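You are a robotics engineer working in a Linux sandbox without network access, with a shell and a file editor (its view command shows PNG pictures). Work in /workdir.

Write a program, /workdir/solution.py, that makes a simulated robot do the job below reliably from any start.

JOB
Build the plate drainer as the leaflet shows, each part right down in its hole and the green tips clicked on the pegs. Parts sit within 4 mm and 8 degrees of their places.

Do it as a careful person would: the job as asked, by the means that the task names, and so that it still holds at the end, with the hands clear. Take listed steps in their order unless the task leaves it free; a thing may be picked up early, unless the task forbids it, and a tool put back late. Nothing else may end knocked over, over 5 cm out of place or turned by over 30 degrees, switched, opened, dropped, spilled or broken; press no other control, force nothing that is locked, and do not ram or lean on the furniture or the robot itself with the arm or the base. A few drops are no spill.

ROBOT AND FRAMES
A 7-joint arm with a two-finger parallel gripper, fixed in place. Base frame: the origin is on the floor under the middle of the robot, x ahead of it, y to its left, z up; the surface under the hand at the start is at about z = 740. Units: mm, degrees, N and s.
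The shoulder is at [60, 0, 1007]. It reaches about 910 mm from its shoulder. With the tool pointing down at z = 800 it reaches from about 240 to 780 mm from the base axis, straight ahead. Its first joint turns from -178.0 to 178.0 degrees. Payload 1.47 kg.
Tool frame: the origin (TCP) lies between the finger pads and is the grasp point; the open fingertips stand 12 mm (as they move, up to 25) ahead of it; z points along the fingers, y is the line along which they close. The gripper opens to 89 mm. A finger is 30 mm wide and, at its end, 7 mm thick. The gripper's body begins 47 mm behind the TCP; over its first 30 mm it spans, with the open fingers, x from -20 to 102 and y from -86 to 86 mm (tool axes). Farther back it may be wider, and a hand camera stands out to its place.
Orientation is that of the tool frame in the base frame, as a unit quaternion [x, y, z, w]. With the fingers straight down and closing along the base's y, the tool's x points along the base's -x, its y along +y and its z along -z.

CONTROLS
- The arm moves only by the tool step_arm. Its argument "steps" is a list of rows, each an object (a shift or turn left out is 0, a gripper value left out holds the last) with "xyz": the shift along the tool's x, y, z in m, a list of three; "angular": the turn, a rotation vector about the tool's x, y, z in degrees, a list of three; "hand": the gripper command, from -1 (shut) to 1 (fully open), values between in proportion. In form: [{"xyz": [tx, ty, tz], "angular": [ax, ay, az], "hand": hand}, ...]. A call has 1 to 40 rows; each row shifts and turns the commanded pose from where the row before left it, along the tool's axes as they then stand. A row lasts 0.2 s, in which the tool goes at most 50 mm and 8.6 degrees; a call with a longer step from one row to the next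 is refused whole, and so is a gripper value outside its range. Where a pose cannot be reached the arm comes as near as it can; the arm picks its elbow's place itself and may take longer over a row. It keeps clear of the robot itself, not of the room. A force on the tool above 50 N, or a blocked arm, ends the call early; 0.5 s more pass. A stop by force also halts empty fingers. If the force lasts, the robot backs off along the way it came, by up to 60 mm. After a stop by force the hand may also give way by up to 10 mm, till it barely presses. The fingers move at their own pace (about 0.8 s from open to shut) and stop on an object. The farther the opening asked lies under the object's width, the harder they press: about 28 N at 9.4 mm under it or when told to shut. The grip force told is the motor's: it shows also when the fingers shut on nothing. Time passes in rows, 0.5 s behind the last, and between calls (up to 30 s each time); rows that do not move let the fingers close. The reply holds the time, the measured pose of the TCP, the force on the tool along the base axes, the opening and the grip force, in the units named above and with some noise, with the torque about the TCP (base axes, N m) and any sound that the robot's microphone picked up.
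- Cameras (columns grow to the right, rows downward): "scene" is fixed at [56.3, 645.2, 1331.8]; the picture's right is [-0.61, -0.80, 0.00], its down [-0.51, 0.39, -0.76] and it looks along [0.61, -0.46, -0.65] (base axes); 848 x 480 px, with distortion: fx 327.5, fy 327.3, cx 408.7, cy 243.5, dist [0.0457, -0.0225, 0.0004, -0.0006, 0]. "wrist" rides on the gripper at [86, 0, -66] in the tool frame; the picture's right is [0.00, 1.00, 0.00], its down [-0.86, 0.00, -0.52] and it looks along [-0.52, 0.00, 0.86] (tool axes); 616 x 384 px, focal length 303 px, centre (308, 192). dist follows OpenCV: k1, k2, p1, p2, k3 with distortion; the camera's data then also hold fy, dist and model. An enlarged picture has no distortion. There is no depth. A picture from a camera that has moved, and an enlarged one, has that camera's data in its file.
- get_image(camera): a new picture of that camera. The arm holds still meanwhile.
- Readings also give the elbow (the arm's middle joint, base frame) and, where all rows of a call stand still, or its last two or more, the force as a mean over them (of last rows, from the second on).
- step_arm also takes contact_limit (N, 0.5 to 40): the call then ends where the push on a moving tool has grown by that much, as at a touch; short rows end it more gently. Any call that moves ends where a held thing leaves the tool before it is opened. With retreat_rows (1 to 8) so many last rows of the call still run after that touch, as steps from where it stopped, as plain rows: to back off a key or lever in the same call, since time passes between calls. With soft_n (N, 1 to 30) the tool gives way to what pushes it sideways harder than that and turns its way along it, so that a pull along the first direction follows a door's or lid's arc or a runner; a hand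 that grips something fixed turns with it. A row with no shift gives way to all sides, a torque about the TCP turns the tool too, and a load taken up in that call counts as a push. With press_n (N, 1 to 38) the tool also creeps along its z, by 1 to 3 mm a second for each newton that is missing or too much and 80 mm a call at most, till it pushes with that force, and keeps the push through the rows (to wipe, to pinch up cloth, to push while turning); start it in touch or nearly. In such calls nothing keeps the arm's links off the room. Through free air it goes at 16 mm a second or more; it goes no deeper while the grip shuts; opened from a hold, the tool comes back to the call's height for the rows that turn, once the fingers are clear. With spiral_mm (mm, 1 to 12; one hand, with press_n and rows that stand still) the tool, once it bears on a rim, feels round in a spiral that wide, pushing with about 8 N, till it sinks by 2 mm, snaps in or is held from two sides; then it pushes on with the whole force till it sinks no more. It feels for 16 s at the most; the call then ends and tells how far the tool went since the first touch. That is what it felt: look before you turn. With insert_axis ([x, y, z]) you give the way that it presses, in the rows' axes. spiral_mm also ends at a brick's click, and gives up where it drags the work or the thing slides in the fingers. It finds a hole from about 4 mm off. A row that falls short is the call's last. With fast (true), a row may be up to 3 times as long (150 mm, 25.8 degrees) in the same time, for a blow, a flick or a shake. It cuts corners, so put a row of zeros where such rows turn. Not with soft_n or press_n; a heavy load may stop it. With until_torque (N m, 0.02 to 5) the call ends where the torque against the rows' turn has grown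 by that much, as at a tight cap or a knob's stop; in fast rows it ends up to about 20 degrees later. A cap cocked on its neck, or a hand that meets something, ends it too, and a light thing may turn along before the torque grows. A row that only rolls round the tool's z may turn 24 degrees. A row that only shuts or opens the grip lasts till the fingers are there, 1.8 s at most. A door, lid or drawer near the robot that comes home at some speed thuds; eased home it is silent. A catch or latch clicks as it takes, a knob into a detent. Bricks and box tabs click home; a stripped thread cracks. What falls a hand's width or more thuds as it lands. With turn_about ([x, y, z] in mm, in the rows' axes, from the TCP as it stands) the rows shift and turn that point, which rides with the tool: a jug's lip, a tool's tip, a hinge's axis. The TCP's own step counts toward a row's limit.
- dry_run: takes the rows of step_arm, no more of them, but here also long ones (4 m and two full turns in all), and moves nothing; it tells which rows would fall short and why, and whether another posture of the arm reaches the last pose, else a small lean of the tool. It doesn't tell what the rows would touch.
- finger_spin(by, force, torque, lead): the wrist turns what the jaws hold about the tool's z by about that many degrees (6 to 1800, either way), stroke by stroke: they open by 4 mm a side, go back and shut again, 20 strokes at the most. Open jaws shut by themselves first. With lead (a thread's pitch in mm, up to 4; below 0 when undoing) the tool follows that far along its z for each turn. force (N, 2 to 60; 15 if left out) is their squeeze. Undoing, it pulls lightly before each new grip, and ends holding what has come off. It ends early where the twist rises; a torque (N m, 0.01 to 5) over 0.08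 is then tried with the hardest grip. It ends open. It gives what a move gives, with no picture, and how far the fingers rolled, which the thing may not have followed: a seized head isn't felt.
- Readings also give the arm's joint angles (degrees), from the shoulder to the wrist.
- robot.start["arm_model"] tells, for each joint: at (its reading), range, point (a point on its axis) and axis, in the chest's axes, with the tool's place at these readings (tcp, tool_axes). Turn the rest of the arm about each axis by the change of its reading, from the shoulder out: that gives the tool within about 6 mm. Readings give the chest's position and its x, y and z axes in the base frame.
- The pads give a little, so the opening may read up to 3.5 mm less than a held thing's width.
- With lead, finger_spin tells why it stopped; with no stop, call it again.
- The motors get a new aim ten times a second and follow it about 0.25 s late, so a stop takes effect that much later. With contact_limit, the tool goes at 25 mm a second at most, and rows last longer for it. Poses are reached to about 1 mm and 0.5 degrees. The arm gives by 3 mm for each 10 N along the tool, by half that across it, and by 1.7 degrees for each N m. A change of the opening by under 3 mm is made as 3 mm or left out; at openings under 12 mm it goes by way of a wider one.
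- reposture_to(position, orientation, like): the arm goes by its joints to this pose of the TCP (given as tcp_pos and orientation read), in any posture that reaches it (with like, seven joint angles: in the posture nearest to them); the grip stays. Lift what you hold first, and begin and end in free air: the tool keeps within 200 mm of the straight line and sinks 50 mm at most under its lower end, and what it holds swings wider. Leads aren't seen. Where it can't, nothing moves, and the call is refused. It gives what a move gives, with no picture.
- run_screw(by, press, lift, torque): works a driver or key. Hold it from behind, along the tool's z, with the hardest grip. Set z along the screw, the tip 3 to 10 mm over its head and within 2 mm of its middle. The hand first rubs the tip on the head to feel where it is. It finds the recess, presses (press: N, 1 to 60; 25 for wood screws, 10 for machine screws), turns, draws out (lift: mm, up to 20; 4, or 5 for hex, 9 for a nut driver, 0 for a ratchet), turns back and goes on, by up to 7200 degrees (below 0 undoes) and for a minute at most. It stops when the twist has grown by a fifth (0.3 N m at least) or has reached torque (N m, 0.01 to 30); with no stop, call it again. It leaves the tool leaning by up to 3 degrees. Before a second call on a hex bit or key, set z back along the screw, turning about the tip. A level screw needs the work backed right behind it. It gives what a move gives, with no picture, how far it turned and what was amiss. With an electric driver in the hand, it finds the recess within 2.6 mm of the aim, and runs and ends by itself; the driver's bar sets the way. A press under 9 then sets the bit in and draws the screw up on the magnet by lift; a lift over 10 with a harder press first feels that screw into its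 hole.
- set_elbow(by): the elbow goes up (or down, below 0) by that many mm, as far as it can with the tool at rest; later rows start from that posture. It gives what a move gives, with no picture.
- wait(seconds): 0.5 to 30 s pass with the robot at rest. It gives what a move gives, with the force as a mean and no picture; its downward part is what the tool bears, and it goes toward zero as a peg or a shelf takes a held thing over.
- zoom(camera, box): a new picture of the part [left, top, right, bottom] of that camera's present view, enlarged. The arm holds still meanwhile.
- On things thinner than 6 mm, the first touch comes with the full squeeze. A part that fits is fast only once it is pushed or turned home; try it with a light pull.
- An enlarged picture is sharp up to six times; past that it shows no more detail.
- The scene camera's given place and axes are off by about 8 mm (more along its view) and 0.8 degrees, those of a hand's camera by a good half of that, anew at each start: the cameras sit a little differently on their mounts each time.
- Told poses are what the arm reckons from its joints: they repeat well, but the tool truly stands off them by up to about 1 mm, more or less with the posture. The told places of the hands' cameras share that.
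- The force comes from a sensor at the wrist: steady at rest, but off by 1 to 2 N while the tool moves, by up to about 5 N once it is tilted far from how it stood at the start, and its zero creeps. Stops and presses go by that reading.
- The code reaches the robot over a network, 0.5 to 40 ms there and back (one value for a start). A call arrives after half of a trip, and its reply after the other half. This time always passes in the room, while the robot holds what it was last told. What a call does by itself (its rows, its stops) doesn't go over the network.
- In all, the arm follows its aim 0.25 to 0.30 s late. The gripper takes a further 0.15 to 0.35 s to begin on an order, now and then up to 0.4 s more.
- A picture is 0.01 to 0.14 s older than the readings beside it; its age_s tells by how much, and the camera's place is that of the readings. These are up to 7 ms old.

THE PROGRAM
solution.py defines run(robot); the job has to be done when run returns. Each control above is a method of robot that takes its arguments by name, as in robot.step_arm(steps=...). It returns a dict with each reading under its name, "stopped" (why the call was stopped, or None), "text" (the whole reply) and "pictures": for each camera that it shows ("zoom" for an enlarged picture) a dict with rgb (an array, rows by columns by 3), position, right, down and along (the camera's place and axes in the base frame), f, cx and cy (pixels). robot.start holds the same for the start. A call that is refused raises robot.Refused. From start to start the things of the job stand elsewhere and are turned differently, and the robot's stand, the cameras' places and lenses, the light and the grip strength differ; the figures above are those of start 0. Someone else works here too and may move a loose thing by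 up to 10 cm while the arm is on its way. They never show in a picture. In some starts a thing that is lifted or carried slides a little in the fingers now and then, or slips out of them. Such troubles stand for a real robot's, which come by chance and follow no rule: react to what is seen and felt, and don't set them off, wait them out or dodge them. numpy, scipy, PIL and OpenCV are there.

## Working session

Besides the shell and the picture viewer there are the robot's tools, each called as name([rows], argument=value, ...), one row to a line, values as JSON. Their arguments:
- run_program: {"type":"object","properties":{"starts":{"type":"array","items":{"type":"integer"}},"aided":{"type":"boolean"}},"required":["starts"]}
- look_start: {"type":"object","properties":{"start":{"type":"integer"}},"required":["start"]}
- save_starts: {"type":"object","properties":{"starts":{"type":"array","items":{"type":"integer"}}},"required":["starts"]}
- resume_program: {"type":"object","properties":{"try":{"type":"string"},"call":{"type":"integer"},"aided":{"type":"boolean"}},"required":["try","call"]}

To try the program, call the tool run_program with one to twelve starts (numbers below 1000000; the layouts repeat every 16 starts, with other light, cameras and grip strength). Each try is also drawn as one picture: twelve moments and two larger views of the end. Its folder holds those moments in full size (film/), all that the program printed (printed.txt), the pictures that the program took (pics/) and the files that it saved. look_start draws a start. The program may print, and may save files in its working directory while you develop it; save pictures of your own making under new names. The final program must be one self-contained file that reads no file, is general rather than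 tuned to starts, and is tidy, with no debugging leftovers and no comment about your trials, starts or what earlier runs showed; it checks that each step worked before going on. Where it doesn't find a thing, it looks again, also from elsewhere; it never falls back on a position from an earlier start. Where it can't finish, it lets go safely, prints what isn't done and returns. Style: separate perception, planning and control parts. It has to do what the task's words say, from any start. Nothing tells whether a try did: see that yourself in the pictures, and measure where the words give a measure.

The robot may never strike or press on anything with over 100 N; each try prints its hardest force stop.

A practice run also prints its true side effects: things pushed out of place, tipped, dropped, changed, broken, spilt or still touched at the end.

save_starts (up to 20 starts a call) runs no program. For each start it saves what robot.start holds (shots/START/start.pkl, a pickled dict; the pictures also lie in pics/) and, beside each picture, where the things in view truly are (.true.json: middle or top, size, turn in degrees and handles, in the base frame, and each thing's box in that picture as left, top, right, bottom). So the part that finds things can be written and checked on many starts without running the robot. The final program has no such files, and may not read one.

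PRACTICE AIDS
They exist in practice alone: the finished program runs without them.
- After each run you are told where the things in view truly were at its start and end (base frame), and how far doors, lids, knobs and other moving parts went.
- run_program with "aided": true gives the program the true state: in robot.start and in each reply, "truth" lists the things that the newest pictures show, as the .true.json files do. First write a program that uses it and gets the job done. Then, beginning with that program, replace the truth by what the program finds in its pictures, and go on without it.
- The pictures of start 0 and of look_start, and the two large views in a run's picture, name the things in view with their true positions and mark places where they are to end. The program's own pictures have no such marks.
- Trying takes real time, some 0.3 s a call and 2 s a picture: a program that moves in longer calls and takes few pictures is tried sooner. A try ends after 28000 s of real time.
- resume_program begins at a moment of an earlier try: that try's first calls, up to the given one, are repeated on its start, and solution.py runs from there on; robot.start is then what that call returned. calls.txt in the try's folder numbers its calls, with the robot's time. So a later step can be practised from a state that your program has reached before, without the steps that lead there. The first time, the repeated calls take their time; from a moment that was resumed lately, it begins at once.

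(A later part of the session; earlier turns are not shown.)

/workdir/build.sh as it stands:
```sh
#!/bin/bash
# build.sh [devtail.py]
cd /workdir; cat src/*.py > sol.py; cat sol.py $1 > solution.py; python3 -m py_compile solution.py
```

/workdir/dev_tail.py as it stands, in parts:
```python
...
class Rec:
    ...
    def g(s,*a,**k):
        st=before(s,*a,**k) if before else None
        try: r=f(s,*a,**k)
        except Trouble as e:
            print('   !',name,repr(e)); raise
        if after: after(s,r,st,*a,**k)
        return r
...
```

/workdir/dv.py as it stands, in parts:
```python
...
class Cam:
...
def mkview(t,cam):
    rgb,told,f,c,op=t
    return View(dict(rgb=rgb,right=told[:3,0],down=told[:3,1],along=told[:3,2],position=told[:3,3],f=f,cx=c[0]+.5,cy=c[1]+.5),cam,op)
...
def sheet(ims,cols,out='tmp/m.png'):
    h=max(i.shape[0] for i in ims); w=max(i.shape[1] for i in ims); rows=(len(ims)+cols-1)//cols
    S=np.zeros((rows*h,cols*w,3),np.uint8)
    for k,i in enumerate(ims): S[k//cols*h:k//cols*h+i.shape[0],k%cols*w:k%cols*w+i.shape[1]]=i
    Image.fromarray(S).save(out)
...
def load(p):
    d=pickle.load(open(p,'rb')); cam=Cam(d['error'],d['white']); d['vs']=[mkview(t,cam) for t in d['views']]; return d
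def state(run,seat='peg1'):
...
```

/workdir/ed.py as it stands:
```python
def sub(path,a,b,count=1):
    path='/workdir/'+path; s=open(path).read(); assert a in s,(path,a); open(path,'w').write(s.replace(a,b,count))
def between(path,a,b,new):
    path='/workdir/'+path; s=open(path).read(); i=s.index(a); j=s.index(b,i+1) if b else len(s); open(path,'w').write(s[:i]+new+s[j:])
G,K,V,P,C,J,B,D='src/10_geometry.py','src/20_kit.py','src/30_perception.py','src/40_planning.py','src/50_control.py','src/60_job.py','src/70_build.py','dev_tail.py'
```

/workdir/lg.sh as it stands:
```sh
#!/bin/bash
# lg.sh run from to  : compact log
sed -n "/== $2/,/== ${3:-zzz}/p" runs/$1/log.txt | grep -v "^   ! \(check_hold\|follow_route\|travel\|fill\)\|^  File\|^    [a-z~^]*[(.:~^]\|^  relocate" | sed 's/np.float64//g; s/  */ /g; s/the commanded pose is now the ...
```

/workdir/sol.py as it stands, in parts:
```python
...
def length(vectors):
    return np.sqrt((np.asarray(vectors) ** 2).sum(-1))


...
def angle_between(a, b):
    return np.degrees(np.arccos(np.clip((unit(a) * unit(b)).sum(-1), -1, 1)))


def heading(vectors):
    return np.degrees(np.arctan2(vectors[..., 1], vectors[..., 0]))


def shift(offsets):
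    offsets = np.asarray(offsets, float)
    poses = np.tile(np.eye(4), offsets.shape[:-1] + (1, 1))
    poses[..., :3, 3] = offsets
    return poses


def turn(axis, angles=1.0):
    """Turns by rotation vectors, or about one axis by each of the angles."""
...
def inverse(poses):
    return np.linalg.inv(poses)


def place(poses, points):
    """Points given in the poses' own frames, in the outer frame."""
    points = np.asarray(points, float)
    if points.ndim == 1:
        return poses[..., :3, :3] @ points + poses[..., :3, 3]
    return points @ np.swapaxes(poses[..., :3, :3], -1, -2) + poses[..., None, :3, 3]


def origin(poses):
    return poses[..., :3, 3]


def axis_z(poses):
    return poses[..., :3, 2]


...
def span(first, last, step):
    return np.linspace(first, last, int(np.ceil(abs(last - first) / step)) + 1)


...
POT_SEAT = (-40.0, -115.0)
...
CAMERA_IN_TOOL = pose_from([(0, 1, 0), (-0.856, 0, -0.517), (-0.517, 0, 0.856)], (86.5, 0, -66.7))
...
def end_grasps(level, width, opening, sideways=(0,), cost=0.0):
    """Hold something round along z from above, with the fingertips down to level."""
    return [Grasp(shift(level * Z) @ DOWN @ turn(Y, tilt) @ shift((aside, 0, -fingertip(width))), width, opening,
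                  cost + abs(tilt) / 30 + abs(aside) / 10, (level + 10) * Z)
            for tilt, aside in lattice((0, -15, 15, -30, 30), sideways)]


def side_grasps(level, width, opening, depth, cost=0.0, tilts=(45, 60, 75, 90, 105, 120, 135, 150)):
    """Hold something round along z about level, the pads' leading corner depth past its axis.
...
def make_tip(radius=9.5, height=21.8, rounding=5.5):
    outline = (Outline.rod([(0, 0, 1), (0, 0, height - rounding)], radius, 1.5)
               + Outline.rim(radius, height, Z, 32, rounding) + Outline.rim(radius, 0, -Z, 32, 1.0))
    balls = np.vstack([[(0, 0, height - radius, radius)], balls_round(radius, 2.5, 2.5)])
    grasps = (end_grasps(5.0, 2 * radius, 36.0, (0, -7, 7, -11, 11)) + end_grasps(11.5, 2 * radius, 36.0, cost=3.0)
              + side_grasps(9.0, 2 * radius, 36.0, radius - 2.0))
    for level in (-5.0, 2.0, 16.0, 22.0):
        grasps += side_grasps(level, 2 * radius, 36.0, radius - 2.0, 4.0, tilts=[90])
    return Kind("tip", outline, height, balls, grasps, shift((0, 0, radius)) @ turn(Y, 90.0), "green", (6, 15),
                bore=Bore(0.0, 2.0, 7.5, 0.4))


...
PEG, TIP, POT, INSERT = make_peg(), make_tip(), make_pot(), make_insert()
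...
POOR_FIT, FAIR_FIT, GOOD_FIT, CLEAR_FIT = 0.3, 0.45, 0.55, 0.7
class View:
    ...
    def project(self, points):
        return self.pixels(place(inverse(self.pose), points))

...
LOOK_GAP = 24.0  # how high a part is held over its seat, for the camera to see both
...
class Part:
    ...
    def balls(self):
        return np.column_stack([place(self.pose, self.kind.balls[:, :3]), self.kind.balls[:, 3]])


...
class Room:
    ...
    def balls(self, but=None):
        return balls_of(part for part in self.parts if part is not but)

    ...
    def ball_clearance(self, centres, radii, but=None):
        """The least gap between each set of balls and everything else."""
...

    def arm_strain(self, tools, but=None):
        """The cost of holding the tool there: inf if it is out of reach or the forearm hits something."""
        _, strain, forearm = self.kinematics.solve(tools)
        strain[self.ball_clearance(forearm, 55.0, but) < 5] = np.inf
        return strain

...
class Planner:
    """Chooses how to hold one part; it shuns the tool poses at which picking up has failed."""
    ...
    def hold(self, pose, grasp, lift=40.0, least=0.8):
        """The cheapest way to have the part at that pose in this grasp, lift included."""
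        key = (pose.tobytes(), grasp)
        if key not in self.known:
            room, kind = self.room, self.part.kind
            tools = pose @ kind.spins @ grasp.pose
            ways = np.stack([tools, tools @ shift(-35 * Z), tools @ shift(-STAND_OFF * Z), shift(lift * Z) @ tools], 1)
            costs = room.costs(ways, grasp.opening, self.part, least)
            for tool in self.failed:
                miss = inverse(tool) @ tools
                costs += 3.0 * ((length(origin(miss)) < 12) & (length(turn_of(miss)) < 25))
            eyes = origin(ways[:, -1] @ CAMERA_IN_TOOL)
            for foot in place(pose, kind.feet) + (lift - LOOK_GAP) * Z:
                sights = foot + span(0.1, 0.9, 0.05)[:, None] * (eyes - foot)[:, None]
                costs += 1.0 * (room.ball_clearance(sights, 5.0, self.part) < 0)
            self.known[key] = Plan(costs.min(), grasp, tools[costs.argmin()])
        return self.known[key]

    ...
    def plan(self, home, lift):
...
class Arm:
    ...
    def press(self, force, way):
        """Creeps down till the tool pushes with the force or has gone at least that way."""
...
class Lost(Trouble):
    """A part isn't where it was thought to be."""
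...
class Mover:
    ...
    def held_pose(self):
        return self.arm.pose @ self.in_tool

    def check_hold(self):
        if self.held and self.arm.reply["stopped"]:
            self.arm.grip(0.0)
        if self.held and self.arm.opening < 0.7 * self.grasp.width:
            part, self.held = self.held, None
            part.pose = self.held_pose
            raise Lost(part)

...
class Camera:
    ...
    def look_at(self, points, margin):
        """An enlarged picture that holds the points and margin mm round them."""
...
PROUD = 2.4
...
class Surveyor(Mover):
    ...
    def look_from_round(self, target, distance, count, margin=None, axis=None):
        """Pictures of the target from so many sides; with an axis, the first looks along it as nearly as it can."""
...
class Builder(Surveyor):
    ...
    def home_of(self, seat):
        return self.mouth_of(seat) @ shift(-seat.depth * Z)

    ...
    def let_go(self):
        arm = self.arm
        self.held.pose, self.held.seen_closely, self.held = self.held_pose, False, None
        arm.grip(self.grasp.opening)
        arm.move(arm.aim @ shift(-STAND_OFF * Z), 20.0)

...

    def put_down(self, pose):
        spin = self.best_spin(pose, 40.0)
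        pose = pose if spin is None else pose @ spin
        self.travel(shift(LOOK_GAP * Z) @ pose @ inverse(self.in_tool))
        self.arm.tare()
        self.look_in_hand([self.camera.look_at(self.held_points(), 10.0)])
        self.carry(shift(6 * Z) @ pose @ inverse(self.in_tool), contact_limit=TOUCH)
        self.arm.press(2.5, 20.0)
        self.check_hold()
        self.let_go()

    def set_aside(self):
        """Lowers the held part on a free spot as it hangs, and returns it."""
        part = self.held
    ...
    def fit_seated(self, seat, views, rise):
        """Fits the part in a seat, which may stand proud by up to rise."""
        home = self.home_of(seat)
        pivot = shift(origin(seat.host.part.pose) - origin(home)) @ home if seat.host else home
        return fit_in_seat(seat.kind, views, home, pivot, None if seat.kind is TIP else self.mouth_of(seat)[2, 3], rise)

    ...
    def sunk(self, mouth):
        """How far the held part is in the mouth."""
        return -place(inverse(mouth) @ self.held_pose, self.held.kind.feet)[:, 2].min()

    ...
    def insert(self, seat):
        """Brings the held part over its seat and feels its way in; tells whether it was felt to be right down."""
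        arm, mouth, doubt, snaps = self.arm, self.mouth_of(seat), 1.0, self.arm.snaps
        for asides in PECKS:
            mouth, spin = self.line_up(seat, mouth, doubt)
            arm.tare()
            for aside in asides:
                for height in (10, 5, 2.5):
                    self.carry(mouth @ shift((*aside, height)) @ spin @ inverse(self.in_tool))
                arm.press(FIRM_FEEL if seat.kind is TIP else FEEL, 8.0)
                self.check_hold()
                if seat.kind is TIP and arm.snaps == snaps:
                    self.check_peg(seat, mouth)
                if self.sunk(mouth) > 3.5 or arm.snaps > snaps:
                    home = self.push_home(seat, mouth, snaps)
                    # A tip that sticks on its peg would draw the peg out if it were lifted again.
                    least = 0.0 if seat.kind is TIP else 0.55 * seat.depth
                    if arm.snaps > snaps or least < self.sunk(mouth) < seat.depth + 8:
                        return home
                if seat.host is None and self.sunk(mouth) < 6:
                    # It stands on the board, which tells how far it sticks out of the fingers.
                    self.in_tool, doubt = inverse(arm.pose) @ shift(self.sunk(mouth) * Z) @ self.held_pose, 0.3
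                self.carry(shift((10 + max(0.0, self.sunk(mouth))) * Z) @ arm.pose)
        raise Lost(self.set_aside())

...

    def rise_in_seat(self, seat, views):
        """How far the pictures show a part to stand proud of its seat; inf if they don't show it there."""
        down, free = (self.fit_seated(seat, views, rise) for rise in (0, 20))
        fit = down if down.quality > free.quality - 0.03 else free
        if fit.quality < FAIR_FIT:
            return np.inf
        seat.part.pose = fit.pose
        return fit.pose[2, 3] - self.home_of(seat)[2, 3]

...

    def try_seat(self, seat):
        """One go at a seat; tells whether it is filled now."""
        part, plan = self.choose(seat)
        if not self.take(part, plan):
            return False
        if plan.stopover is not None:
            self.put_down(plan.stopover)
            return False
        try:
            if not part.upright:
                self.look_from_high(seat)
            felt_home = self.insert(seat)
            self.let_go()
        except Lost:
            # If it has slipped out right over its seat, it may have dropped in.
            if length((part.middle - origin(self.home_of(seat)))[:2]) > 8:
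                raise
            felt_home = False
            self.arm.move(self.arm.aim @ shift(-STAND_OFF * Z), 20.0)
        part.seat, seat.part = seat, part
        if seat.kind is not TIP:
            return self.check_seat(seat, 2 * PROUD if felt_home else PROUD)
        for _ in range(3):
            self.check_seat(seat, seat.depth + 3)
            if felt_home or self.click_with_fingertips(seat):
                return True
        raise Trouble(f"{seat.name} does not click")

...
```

View /workdir/tmp/v.png

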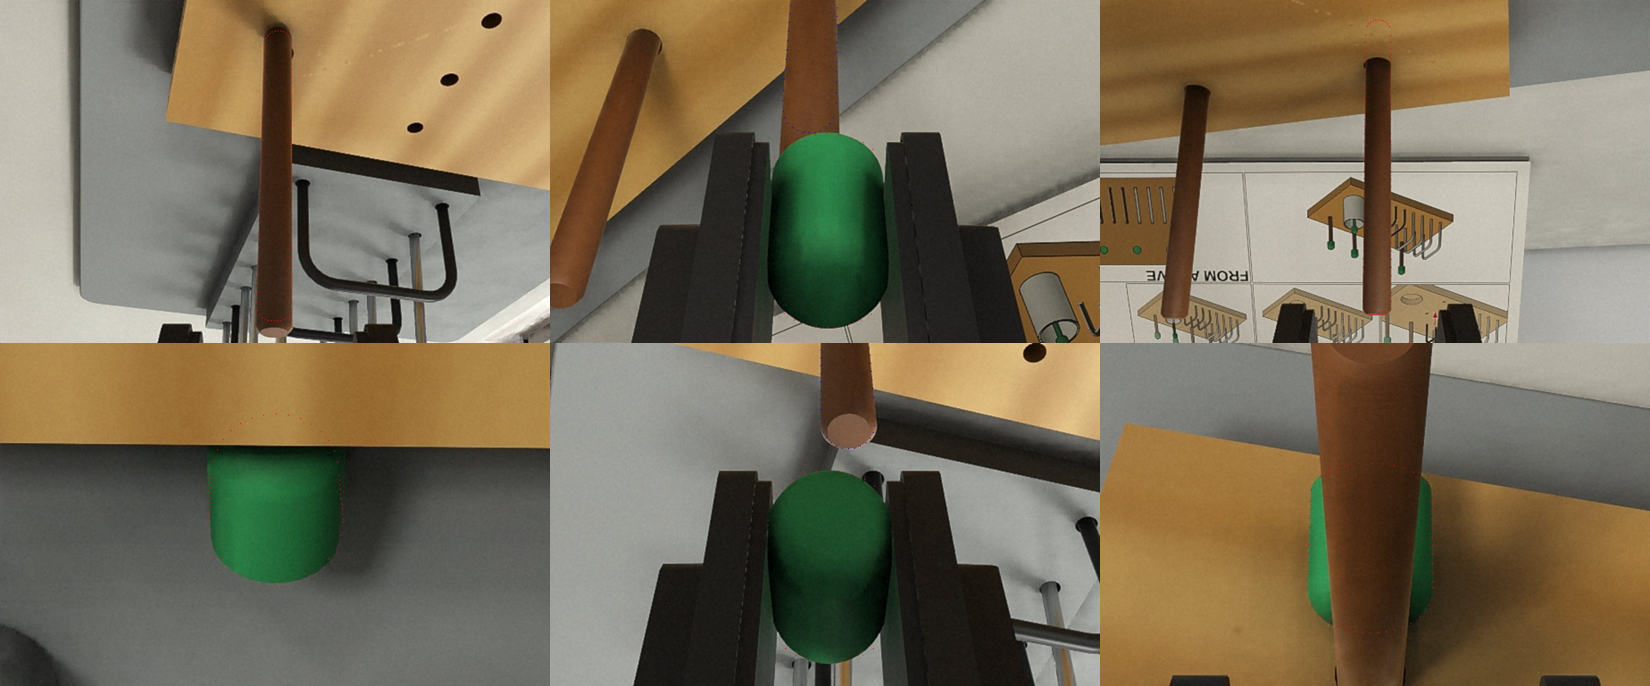

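```bash
cd /workdir && W=150 ./lg.sh 028_start1 'peg 1' 'peg 2' | sed -n 24,27p; for r in 3 4 7; do echo "--- $r"; awk '/TURN OVER/{c=28} c&&c--' runs/028_start$r/log.txt | grep -v "^   ! \|reposture\|mouth q" | sed 's/  */ /g' | cut -c1-130 | head -48; done
```

```text
 check q 0.89 off [ 0.33 -1.12 0. ] tilt 1.0
 check q 0.90 off [ 0.35 -1.14 11. ] tilt 1.0
== peg 2 t 155.8 # 90
== peg 1 t 378.6 # 238
--- 3
 -> TURN OVER peg 1
== peg 1 t 375.1 # 222
 plan 16.1 lean 45 twist 77 grasp 50 stop [-128. 336. -21.] cpu 8.7
 confirm q 0.84 moved [ 5.12 -5.16 0.22] tilt 179.6
 inhand q 0.97 foot [-0.68 -1.01 4.1 ] rot [-0.08 4.12 0.08] w 9.7
 press 2.5 #238 from [[-195.4, 272.8, -111.2]] to [[-195.4, 272.7, -116.2]] F [0.1, -1.0, 2.0] dt 3.1
 inspect 0.94 [-124. 338. -21.] [ 0.03 -1. -0. ] ERR [1 1 1] tilt 90/90
 plan 9.1 lean 45 twist 55 grasp 31 stop None cpu 9.3
 confirm q 0.96 moved [-0.94 0.28 -0.01] tilt 89.9
 inhand q 0.84 foot [-1.97 -0.24 1.48] rot [ 0.14 -1.31 -0.14] w 10.1
 inhand q 0.91 foot [ 0.39 -0.08 -0.39] rot [ 0.09 0.13 -0.09] w 10.1
 press 4 #264 from [[-0.8, 0.7, 1.7]] to [[-0.5, 0.6, -13.5]] F [0.2, 0.1, -1.0] dt 2.2
 press 8 #265 from [[-0.5, 0.6, -13.5]] to [[1.2, -0.1, -18.8]] F [-0.5, -0.9, 7.4] dt 2.1
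 check q 0.95 off [ 0.06 -2.22 -0.12] tilt 1.9
 check q 0.96 off [ 0.06 -2.61 -0.32] tilt 2.2
 plan 0.1 lean 0 twist 34 grasp 0 stop None cpu 0.2
 confirm q 0.99 moved [-0.04 0.02 0.12] tilt 0.9
 inhand q 0.98 foot [-1.66 0.37 -0.15] rot [-0.28 -1.78 -0. ] w 16.8
 press 7 #284 from [[-0.1, 0.1, 2.1]] to [[0.5, -0.4, -6.0]] F [-0.1, 0.1, 5.1] dt 2.2
 press 14 #285 from [[0.5, -0.4, -6.0]] to [[3.4, 0.2, -8.8]] F [0.0, -0.2, 13.5] dt 2.1
 #286 500.8 ['heard: snap'] [394.7, 485.3, 890.9] [0.0, 0.3, 16.1] 18.9
 press 17 #286 from [[3.4, 0.2, -8.8]] to [[4.2, 0.2, -12.9]] F [0.0, 0.3, 16.1] dt 1.9
 check q 0.90 off [-0.34 0.89 0.1 ] tilt 0.1
 check q 0.94 off [-0.31 1.81 1.87] tilt 0.7
== tip 2 t 505.2 # 290
--- 4
 -> TURN OVER peg 2
== peg 2 t 683.7 # 383
 plan 17.2 lean 60 twist -39 grasp 43 stop [-127. 290. -21.] cpu 10.8
 confirm q 0.80 moved [ 1.28 -0.03 -0.11] tilt 179.7
 inhand q 0.93 foot [-1.01 -0.82 -1.41] rot [-0.27 -0.05 -0.47] w 9.9
 press 2.5 #398 from [[-195.6, 307.3, -111.4]] to [[-195.4, 307.4, -117.1]] F [0.6, -1.1, 2.6] dt 3.2
 inspect 0.96 [-127. 290. -21.] [-0. -1. 0.] ERR [0 0 2] tilt 89/90
 plan 5.3 lean 45 twist 53 grasp 5 stop None cpu 1.0
 confirm q 0.97 moved [0.86 0.81 0.05] tilt 89.7
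 relocate peg [-126. 290. -21.]
 hunt peg [-126. 347. -21.]
 strays 3 [(0.78, -158, 200, -22, 90, ''), (0.53, -159, 226, -22, 90, ''), (0.33, -239, 255, 60, 70, '')]
 inspect 0.92 [-158. 201. -21.] [-0.01 -1. -0.01] ERR [0 1 2] tilt 90/90
 -> peg [-158. 201. -21.] 90 missing 0 ERR [0 1 2] tilt 90/90
 plan 5.3 lean 45 twist 60 grasp 5 stop None cpu 1.0
 confirm q 0.96 moved [ 1.13 0.03 -0.05] tilt 90.1
 inhand q 0.90 foot [-0.79 -1.38 0.17] rot [ 0.25 -0.51 -0.25] w 9.5
 inhand q 0.92 foot [ 0.12 -0.47 0.21] rot [ 0.21 -0.11 -0.21] w 9.5
 press 4 #451 from [[-0.4, -0.4, 2.4]] to [[-0.5, -0.3, -9.7]] F [0.4, 0.1, -0.3] dt 2.2
 press 8 #452 from [[-0.5, -0.3, -9.7]] to [[1.0, -1.1, -16.5]] F [-0.4, -0.5, 7.2] dt 2.3
 check q 0.92 off [ 0.14 0.62 -0.11] tilt 0.4
 check q 0.94 off [-0.11 1.49 -0.58] tilt 1.2
 plan 1.9 lean 15 twist 108 grasp 9 stop None cpu 1.4
 confirm q 0.59 moved [-1.94 0.81 -0.09] tilt 0.5
 inhand q 0.99 foot [ 0.59 -0.1 -0.39] rot [ 0. 1.24 -0. ] w 16.0
--- 7
 -> TURN OVER peg 1
== peg 1 t 403.8 # 233
 plan 15.1 lean 60 twist -41 grasp 43 stop [-128. 229. -21.] cpu 8.6
 confirm q 0.84 moved [ 0.45 -0.45 -0.1 ] tilt 179.7
 inhand q 0.96 foot [-0.05 -0.43 -0.26] rot [0.04 0.04 0.07] w 9.6
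 press 2.5 #250 from [[-196.1, 167.1, -112.3]] to [[-196.2, 166.5, -117.5]] F [-0.2, -0.8, 2.5] dt 3.1
 inspect 0.97 [-127. 229. -21.] [ 0. -1. 0.] ERR [0 0 1] tilt 89/90
 plan 4.2 lean 30 twist -131 grasp 8 stop None cpu 0.8
 confirm q 0.96 moved [-0.22 -0.22 0.14] tilt 90.4
 inhand q 0.87 foot [ 0.04 -0.67 -0.1 ] rot [ 0.19 -0.29 0.33] w 9.9
 inhand q 0.84 foot [ 0.5 -0.27 -0. ] rot [0.06 0.1 0.1 ] w 9.9
 press 4 #274 from [[0.3, 0.0, 2.6]] to [[0.3, 0.1, -10.4]] F [-0.5, 0.2, -0.7] dt 2.1
 press 8 #275 from [[0.3, 0.1, -10.4]] to [[2.3, 0.0, -19.2]] F [0.1, -0.4, 7.1] dt 2.4
 check q 0.94 off [ 0.4 -0.72 -0. ] tilt 0.6
 check q 0.94 off [ 0.34 -0.68 0.17] tilt 0.5
 plan 0.1 lean 0 twist 67 grasp 0 stop None cpu 0.4
 confirm q 0.97 moved [0.06 0.28 0.24] tilt 0.6
 inhand q 0.98 foot [ 0.94 -0.29 -0.15] rot [ 0.22 0.8 -0. ] w 16.3
 press 7 #296 from [[0.1, 0.4, 2.1]] to [[0.6, 0.8, -6.5]] F [-0.3, 0.2, 6.0] dt 2.2
 #297 516.0 ['heard: snap'] [285.4, 590.3, 891.0] [-0.5, -0.2, 11.2] 18.2
 press 14 #297 from [[0.6, 0.8, -6.5]] to [[1.9, 1.3, -12.6]] F [-0.5, -0.2, 11.2] dt 2.1
 check q 0.94 off [0.52 0.58 0.08] tilt 0.3
 check q 0.97 off [0.15 1.19 1.29] tilt 0.5
== tip 2 t 520.7 # 301
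 plan 2.2 lean 15 twist 20 grasp 18 stop None cpu 1.6
 confirm q 0.99 moved [0.01 0.99 0.07] tilt 0.6
 -> TURN OVER peg 2
== peg 2 t 632.3 # 350
 plan 16.5 lean 60 twist -34 grasp 43 stop [-128. 229. -21.] cpu 9.0
 confirm q 0.67 moved [6.28 3.2 0.24] tilt 179.8
 inhand q 0.69 foot [-3.94 -0.29 -7.55] rot [-0.02 7.02 -0.04] w 9.9
 press 2.5 #366 from [[-196.5, 246.5, -111.8]] to [[-196.3, 247.0, -116.6]] F [-0.2, -0.6, 2.9] dt 3.1
 inspect 0.97 [-123. 228. -21.] [ 0.01 -1. 0. ] ERR [0 0 1] tilt 89/90
 plan 6.2 lean 15 twist -130 grasp 10 stop None cpu 1.0
 confirm q 0.91 moved [-0.39 -0.31 0. ] tilt 90.4
 inhand q 0.87 foot [0.68 0.5 1.22] rot [-0.02 0.08 -0.07] w 9.6
 inhand q 0.89 foot [-0.22 -0.01 -1.01] rot [-0.03 -0.19 -0.1 ] w 9.6
 press 4 #392 from [[-0.2, 0.3, 2.5]] to [[-0.1, -0.1, -10.1]] F [-0.3, 0.2, -0.5] dt 2.2
 press 8 #393 from [[-0.1, -0.1, -10.1]] to [[2.0, -1.0, -19.1]] F [-0.6, -0.7, 6.6] dt 2.3
 check q 0.93 off [ 0.43 -0.85 -0.02] tilt 0.6
 check q 0.94 off [ 0.73 -1.03 -0.45] tilt 0.9
 no plan
 plan 0.1 lean 0 twist 38 grasp 0 stop None cpu 0.2
 confirm q 0.96 moved [ 0.36 -0.22 0.31] tilt 0.4
 inhand q 0.99 foot [ 1.53 -0.28 -0.05] rot [ 0.04 0.21 -0. ] w 16.6
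 press 7 #411 from [[0.2, -0.5, 2.1]] to [[1.1, -0.0, -6.2]] F [0.2, 0.1, 6.0] dt 2.2
 press 14 #412 from [[1.1, -0.0, -6.2]] to [[3.5, 0.1, -8.4]] F [-0.4, -0.1, 13.8] dt 2.1
 #413 781.0 ['heard: snap'] [344.5, 534.9, 891.1] [-0.2, -0.2, 17.5] 18.9
```

```bash
cd /workdir && cat > t62.py <<'P'
from dv import *
ims=[]
for pat in ['026_start33/o*_tip1_seat.pkl','026_start40/o*_tip2_seat.pkl','026_start44/o*_tip3_seat.pkl','028_start3/o*_peg1_seat.pkl:-1','027_start0/o*_tip1_seat.pkl','027_start6/o*_tip1_seat.pkl','028_start3/o*_tip1_seat.pkl','028_start1/o035_peg1_seat.pkl']:
    pat,*i=pat.split(':'); f=sorted(glob.glob('runs/'+pat))[int(i[0]) if i else 0]
    d=pickle.load(open(f,'rb')); cam=Cam(d['error'],d['white']); v=mkview(d['views'][0],cam)
    pose=d['items'][1][1]; top=place(pose,(0,0,112.)); c=v.project(top); s=v.focal/length(top-origin(v.pose))
    n=int(22*s); im=cv2.getRectSubPix(v.rgb.astype(np.uint8),(n,n),(float(c[0]),float(c[1]))); ims.append(cv2.resize(im,(300,300),interpolation=cv2.INTER_CUBIC))
sheet(ims,4,'tmp/v.png')
P
python3 t62.py
```

```text
(no output)
```

View /workdir/tmp/v.png

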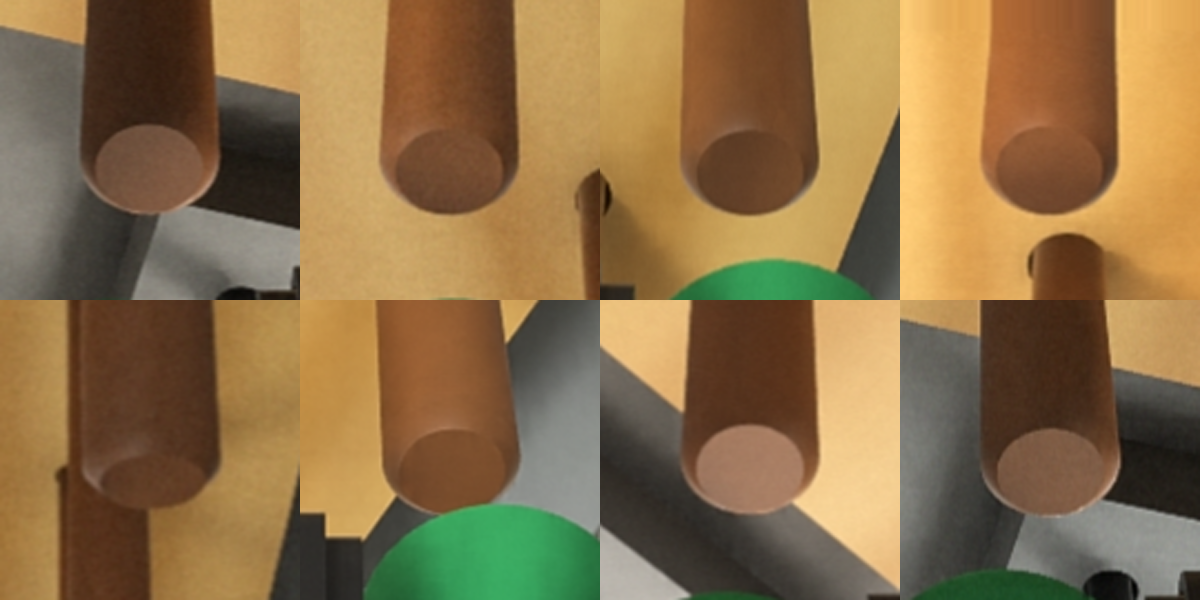

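```bash
cd /workdir && python3 - <<'P'
import glob,re,numpy as np
out={}
for f in sorted(glob.glob('runs/02[36]*/log.txt')):
    t=open(f).read()
    for b in t.split('\n== ')[1:]:
        name=b.split(' t ')[0]; kind=name.split()[0]
        m=re.findall(r'check q ([\d.]+) off \[([^\]]*)\]',b)
        p=re.findall(r'press \d+ #\d+ from .* to (\[\[.*\]\]) F',b)
        if len(m)<2 or not p: continue
        z=float(m[1][1].split()[2]); out.setdefault(kind,[]).append((z,float(m[1][0])-float(m[0][0]),-min(x[2] for x in eval(p[-1])),f[5:16],name))
for k,v in out.items():
    a=np.array([x[:3] for x in v]); print(k,len(v),'rise',np.percentile(a[:,0],[0,5,50,95,100]).round(1),'gain',np.percentile(a[:,1],[0,50,95,100]).round(2),'sunk',np.percentile(a[:,2],[0,5,50,100]).round(1))
    for x in v:
        if x[0]>2.4 and k!='tip': print('    ',x)
P
```

```text
peg 80 rise [-1.2 -0.9 -0.4  0.5  0.6] gain [-0.01  0.    0.01  0.03] sunk [17.4 18.  18.7 19.6]
tip 80 rise [0.  0.7 1.6 2.3 3.2] gain [-0.02  0.04  0.11  0.15] sunk [11.4 12.1 12.8 14. ]
hoop 135 rise [-4.1 -2.9 -0.9  0.6  1.1] gain [-0.08  0.01  0.03  0.06] sunk [14.2 18.  19.1 23.7]
pot 17 rise [-0.8 -0.5  0.1  1.5  5.9] gain [-0.07  0.    0.02  0.04] sunk [16.7 17.4 18.3 19.2]
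     (5.86, -0.07000000000000006, 17.6, '026_start48', 'pot')
insert 17 rise [-4.6 -4.1 -3.  -0.7 -0.4] gain [0.   0.1  0.15 0.15] sunk [87.6 88.  88.5 90. ]
```

```bash
cd /workdir && cat > tmp/e71.py <<'P'
from ed import *
between(B,'    def rise_in_seat(','    def try_seat(','''    def rise_in_seat(self, seat, views, felt_home):
        """How far the pictures show a part to stand proud of its seat; inf if they don't show it there.
        If it was felt to be down, it has the benefit of the doubt."""
        down, free = (self.fit_seated(seat, views, rise) for rise in (0, 20))
        fit = down if down.quality + 0.03 * felt_home > free.quality else free
        if fit.quality < FAIR_FIT:
            return np.inf
        seat.part.pose = fit.pose
        return fit.pose[2, 3] - self.home_of(seat)[2, 3]

    def check_seat(self, seat, felt_home):
        """Looks whether a part is down in its seat, or a tip on its peg: from here, and if in doubt from
        two more sides."""
        part = seat.part
        allowed = seat.depth + 3 if part.kind is TIP else PROUD * (1 + felt_home)
        rise = self.rise_in_seat(seat, [self.camera.look_at(part.balls()[:, :3], 15.0)], felt_home)
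        if rise > allowed:
            views = self.look_from_round(part.middle, 200 + part.kind.size, 2, part.kind.size + 15)
            rise = self.rise_in_seat(seat, views, felt_home)
        if rise == np.inf:
            raise Lost(part)
        return rise <= allowed

''')
sub(B,'return self.check_seat(seat, 2 * PROUD if felt_home else PROUD)','return self.check_seat(seat, felt_home)')
sub(B,'self.check_seat(seat, seat.depth + 3)','self.check_seat(seat, felt_home)')
sub(B,'''        self.arm.press(2.5, 20.0)
        self.check_hold()
        self.let_go()
''','''        self.arm.press(2.5, 20.0)
        self.check_hold()
        if self.held.kind.round:
            self.note_touch(pose[2, 3] - self.held_pose[2, 3])
        self.let_go()
''')
sub(B,'''    def put_down(''','''    def note_touch(self, depth):
        """The held part rests on something, and so not that deep in it, as was thought."""
        self.in_tool = inverse(self.arm.pose) @ shift(depth * Z) @ self.held_pose

    def put_down(''')
sub(B,'''                    # It stands on the board, which tells how far it sticks out of the fingers.
                    self.in_tool, doubt = inverse(arm.pose) @ shift(self.sunk(mouth) * Z) @ self.held_pose, 0.3
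''','''                    self.note_touch(self.sunk(mouth))
                    doubt = 0.3
''')
sub(K,'''    grasps = (end_grasps(5.0, 2 * radius, 36.0, (0, -7, 7, -11, 11)) + end_grasps(11.5, 2 * radius, 36.0, cost=3.0)
              + side_grasps(9.0, 2 * radius, 36.0, radius - 2.0))
''','''    grasps = side_grasps(9.0, 2 * radius, 36.0, radius - 2.0)
    for level, cost in ((5.0, 0.0), (11.5, 3.0)):
        grasps += end_grasps(level, 2 * radius, 36.0, (0, -7, 7, -11, 11), cost)
''')
sub(P,'''            eyes = origin(ways[:, -1] @ CAMERA_IN_TOOL)
            for foot in place(pose, kind.feet) + (lift - LOOK_GAP) * Z:
                sights = foot + span(0.1, 0.9, 0.05)[:, None] * (eyes - foot)[:, None]
                costs += 1.0 * (room.ball_clearance(sights, 5.0, self.part) < 0)
''','''            for foot in place(pose, kind.feet) + (lift - LOOK_GAP) * Z:
                costs += 1.0 * room.hides(foot, ways[:, 3], self.part)
            if kind is TIP:
                costs += 3.0 * room.hides(place(pose, kind.middle), ways[:, 2], self.part)
''')
sub(P,'''    def arm_strain(''','''    def hides(self, point, tools, but):
        """For each tool pose, whether something stands between the camera and the point."""
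        sights = point + span(0.1, 0.9, 0.05)[:, None] * (origin(tools @ CAMERA_IN_TOOL) - point)[:, None]
        return self.ball_clearance(sights, 5.0, but) < 0

    def arm_strain(''')
P
PYTHONPATH=. python3 tmp/e71.py && ./build.sh && sed -n 1,60p t41.py; sed -n 40,80p dv.py
```

```text
from dv import *
def show(R,P,part,seat):
    home=shift(place(R.board,seat.mouth)-seat.depth*Z)@turn(Z,heading(R.board[:3,0])); t=time.time(); r=Planner(R,part).plan(home,seat.depth+24); g=r.grasp
    print('  plan %.1f'%r.cost,*( ('lean %.0f twist %.0f'%(angle_between(axis_z(r.tool),-Z),R.kinematics.twist(r.tool)),'pt',g.point,'tilt %.0f view %.1f'%(angle_between(axis_z(g.pose),-Z),g.poor_view),'stop',None if r.stopover is None else (place(inverse(R.board)@r.stopover,part.kind.middle).round(),axis_z(inverse(R.board)@r.stopover))) if g else ()),'cpu %.0f'%(time.time()-t)); return r
if __name__=='__main__':
  for run,seat,pat,i in [('023_start35','pot','pot_inspect',0),('023_start37','hoop4','hoop4_inspect',-1),('023_start41','hoop7','hoop5_inspect',-1),('023_start38','hoop4','hoop4_inspect',0)]:
    R,cam,seats,d=state(run,seat); s=[x for x in seats if x.name.replace(' ','')==seat][0]
    n,p=load(sorted(glob.glob(f'runs/{run}/*{pat}.pkl'))[i])['items'][0]
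    part=[q for q in R.parts if q.kind is s.kind and not q.seat][0]; part.pose=R.settled(s.kind,p); print(run,place(inverse(R.board)@part.pose,s.kind.middle),axis_z(inverse(R.board)@p))
    for k in range(3):
        r=show(R,None,part,s)
        if r.stopover is None: break
        part.pose=shift((0,0,0 if s.kind.round else -9))@r.stopover
def offline(st,path=None,cls=None):
    B,cam,vs=survey(path or f'runs/008_start{st}/survey.pkl')
    S=(cls or Surveyor).__new__(cls or Surveyor); start=pickle.load(open(f'shots/{st%16}/start.pkl','rb'))
    S.kinematics=Kinematics(start); S.room=Room(S.kinematics,740.); S.room.board=B; S.room.fixtures=[None]
    S.find_board=lambda: vs[:5]
    sets=[vs[5:8],vs[8:11]]
    S.look_from_round=lambda c,d,n: sets.pop(0) if sets else []
    return S,vs
KN={k.name:k for k in KIT}; KN['board']=BOARD
def load(p):
    d=pickle.load(open(p,'rb')); cam=Cam(d['error'],d['white']); d['vs']=[mkview(t,cam) for t in d['views']]; return d
def state(run,seat='peg1'):
    d=pickle.load(open(f'runs/{run}/state_{seat}.pkl','rb')); R=Room(Kinematics(d['start']),d['level']); R.board=d['board']
    R.parts=[Part(KN[n],p) for n,p,s in d['parts']]; R.supports=[Slab(*s) for s in d['supports']]; R.fixtures=[Slab(*s) for s in d['fixtures']]
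    seats=leaflet_steps(); old=[f for f in R.fixtures if abs(f.high[0]-57)<.1]
    if old:
        R.fixtures=[f for f in R.fixtures if f not in old]; ps=np.array([f.pose for f in old]); R.supports.append(Slab(shift((*origin(ps).mean(0)[:2],R.table_level+10))@turn(Z,heading(ps[:,:3,0].mean(0))),(*-RACK_HALF,0),(*RACK_HALF,16)))
    for p,(n,_,s) in zip(R.parts,d['parts']):
        if s: p.seat=[x for x in seats if x.name==s][0]; p.seat.part=p
    return R,Cam(d['error'],d['white']),seats,d
def runviews(run,cam,upto,opening=12.2):
    fs=[f for f in sorted(glob.glob(f'runs/{run}/pics/*.png')) if 'scene' not in f]
    return [View(pic(f),cam,opening) for f in fs[:upto]],fs[:upto]
```

```bash
cd /workdir && sed -i "s/R.fixtures=\[Slab(\*s) for s in d\['fixtures'\]\]$/R.fixtures=[Slab(*s) for s in d['fixtures']]; R.supports[1]=BoardSlab(R.board)/" dv.py && cat > t63.py <<'P'
from dv import *
R,cam,seats,d=state('028_start3','tip2'); s=[x for x in seats if x.name=='tip 2'][0]
home=shift(place(s.host.part.pose,s.mouth)-s.depth*Z)@turn(Z,heading(R.board[:3,0]))
part=[q for q in R.parts if q.kind is TIP and not q.seat][0]
for off,st in eval(sys.argv[1]):
    part.pose=R.board@shift((POT_SEAT[0]+off[0],POT_SEAT[1]+off[1],-18.5))@{'s':TIP.standing,'i':TIP.inverted,'l':TIP.lying}[st]
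    t=time.time(); r=Planner(R,part).plan(home,36.5); g=r.grasp
    print(off,st,'%.1f'%r.cost,*(('tilt %.0f'%angle_between(axis_z(g.pose),-Z),origin(g.pose).round(),g.opening,r.stopover is not None) if g else ()),'cpu %.0f'%(time.time()-t),flush=True)
P
timeout 500 python3 t63.py "[((7,-2),'s'),((-11,5),'s'),((0,15),'s'),((13,13),'s')]" > tmp/a.txt & timeout 500 python3 t63.py "[((0,0),'l'),((8,-4),'i'),((-9,-12),'l')]" > tmp/b.txt; wait; cat tmp/a.txt tmp/b.txt
```

```text
(7, -2) s 8.4 tilt 0 [-7.  0. 37.] 25.0 False cpu 17
(-11, 5) s 8.8 tilt 0 [11.  0. 37.] 25.0 False cpu 16
(0, 15) s 8.8 tilt 0 [11.  0. 37.] 25.0 False cpu 17
(13, 13) s inf cpu 69
(0, 0) l inf cpu 67
(8, -4) i inf cpu 67
(-9, -12) l inf cpu 60
```

```bash
cd /workdir && grep -n "rise_in_seat\|check_seat" dev_tail.py; python3 mkdev.py && cp -r src tmp/src_029
```

```text
(no output)
```

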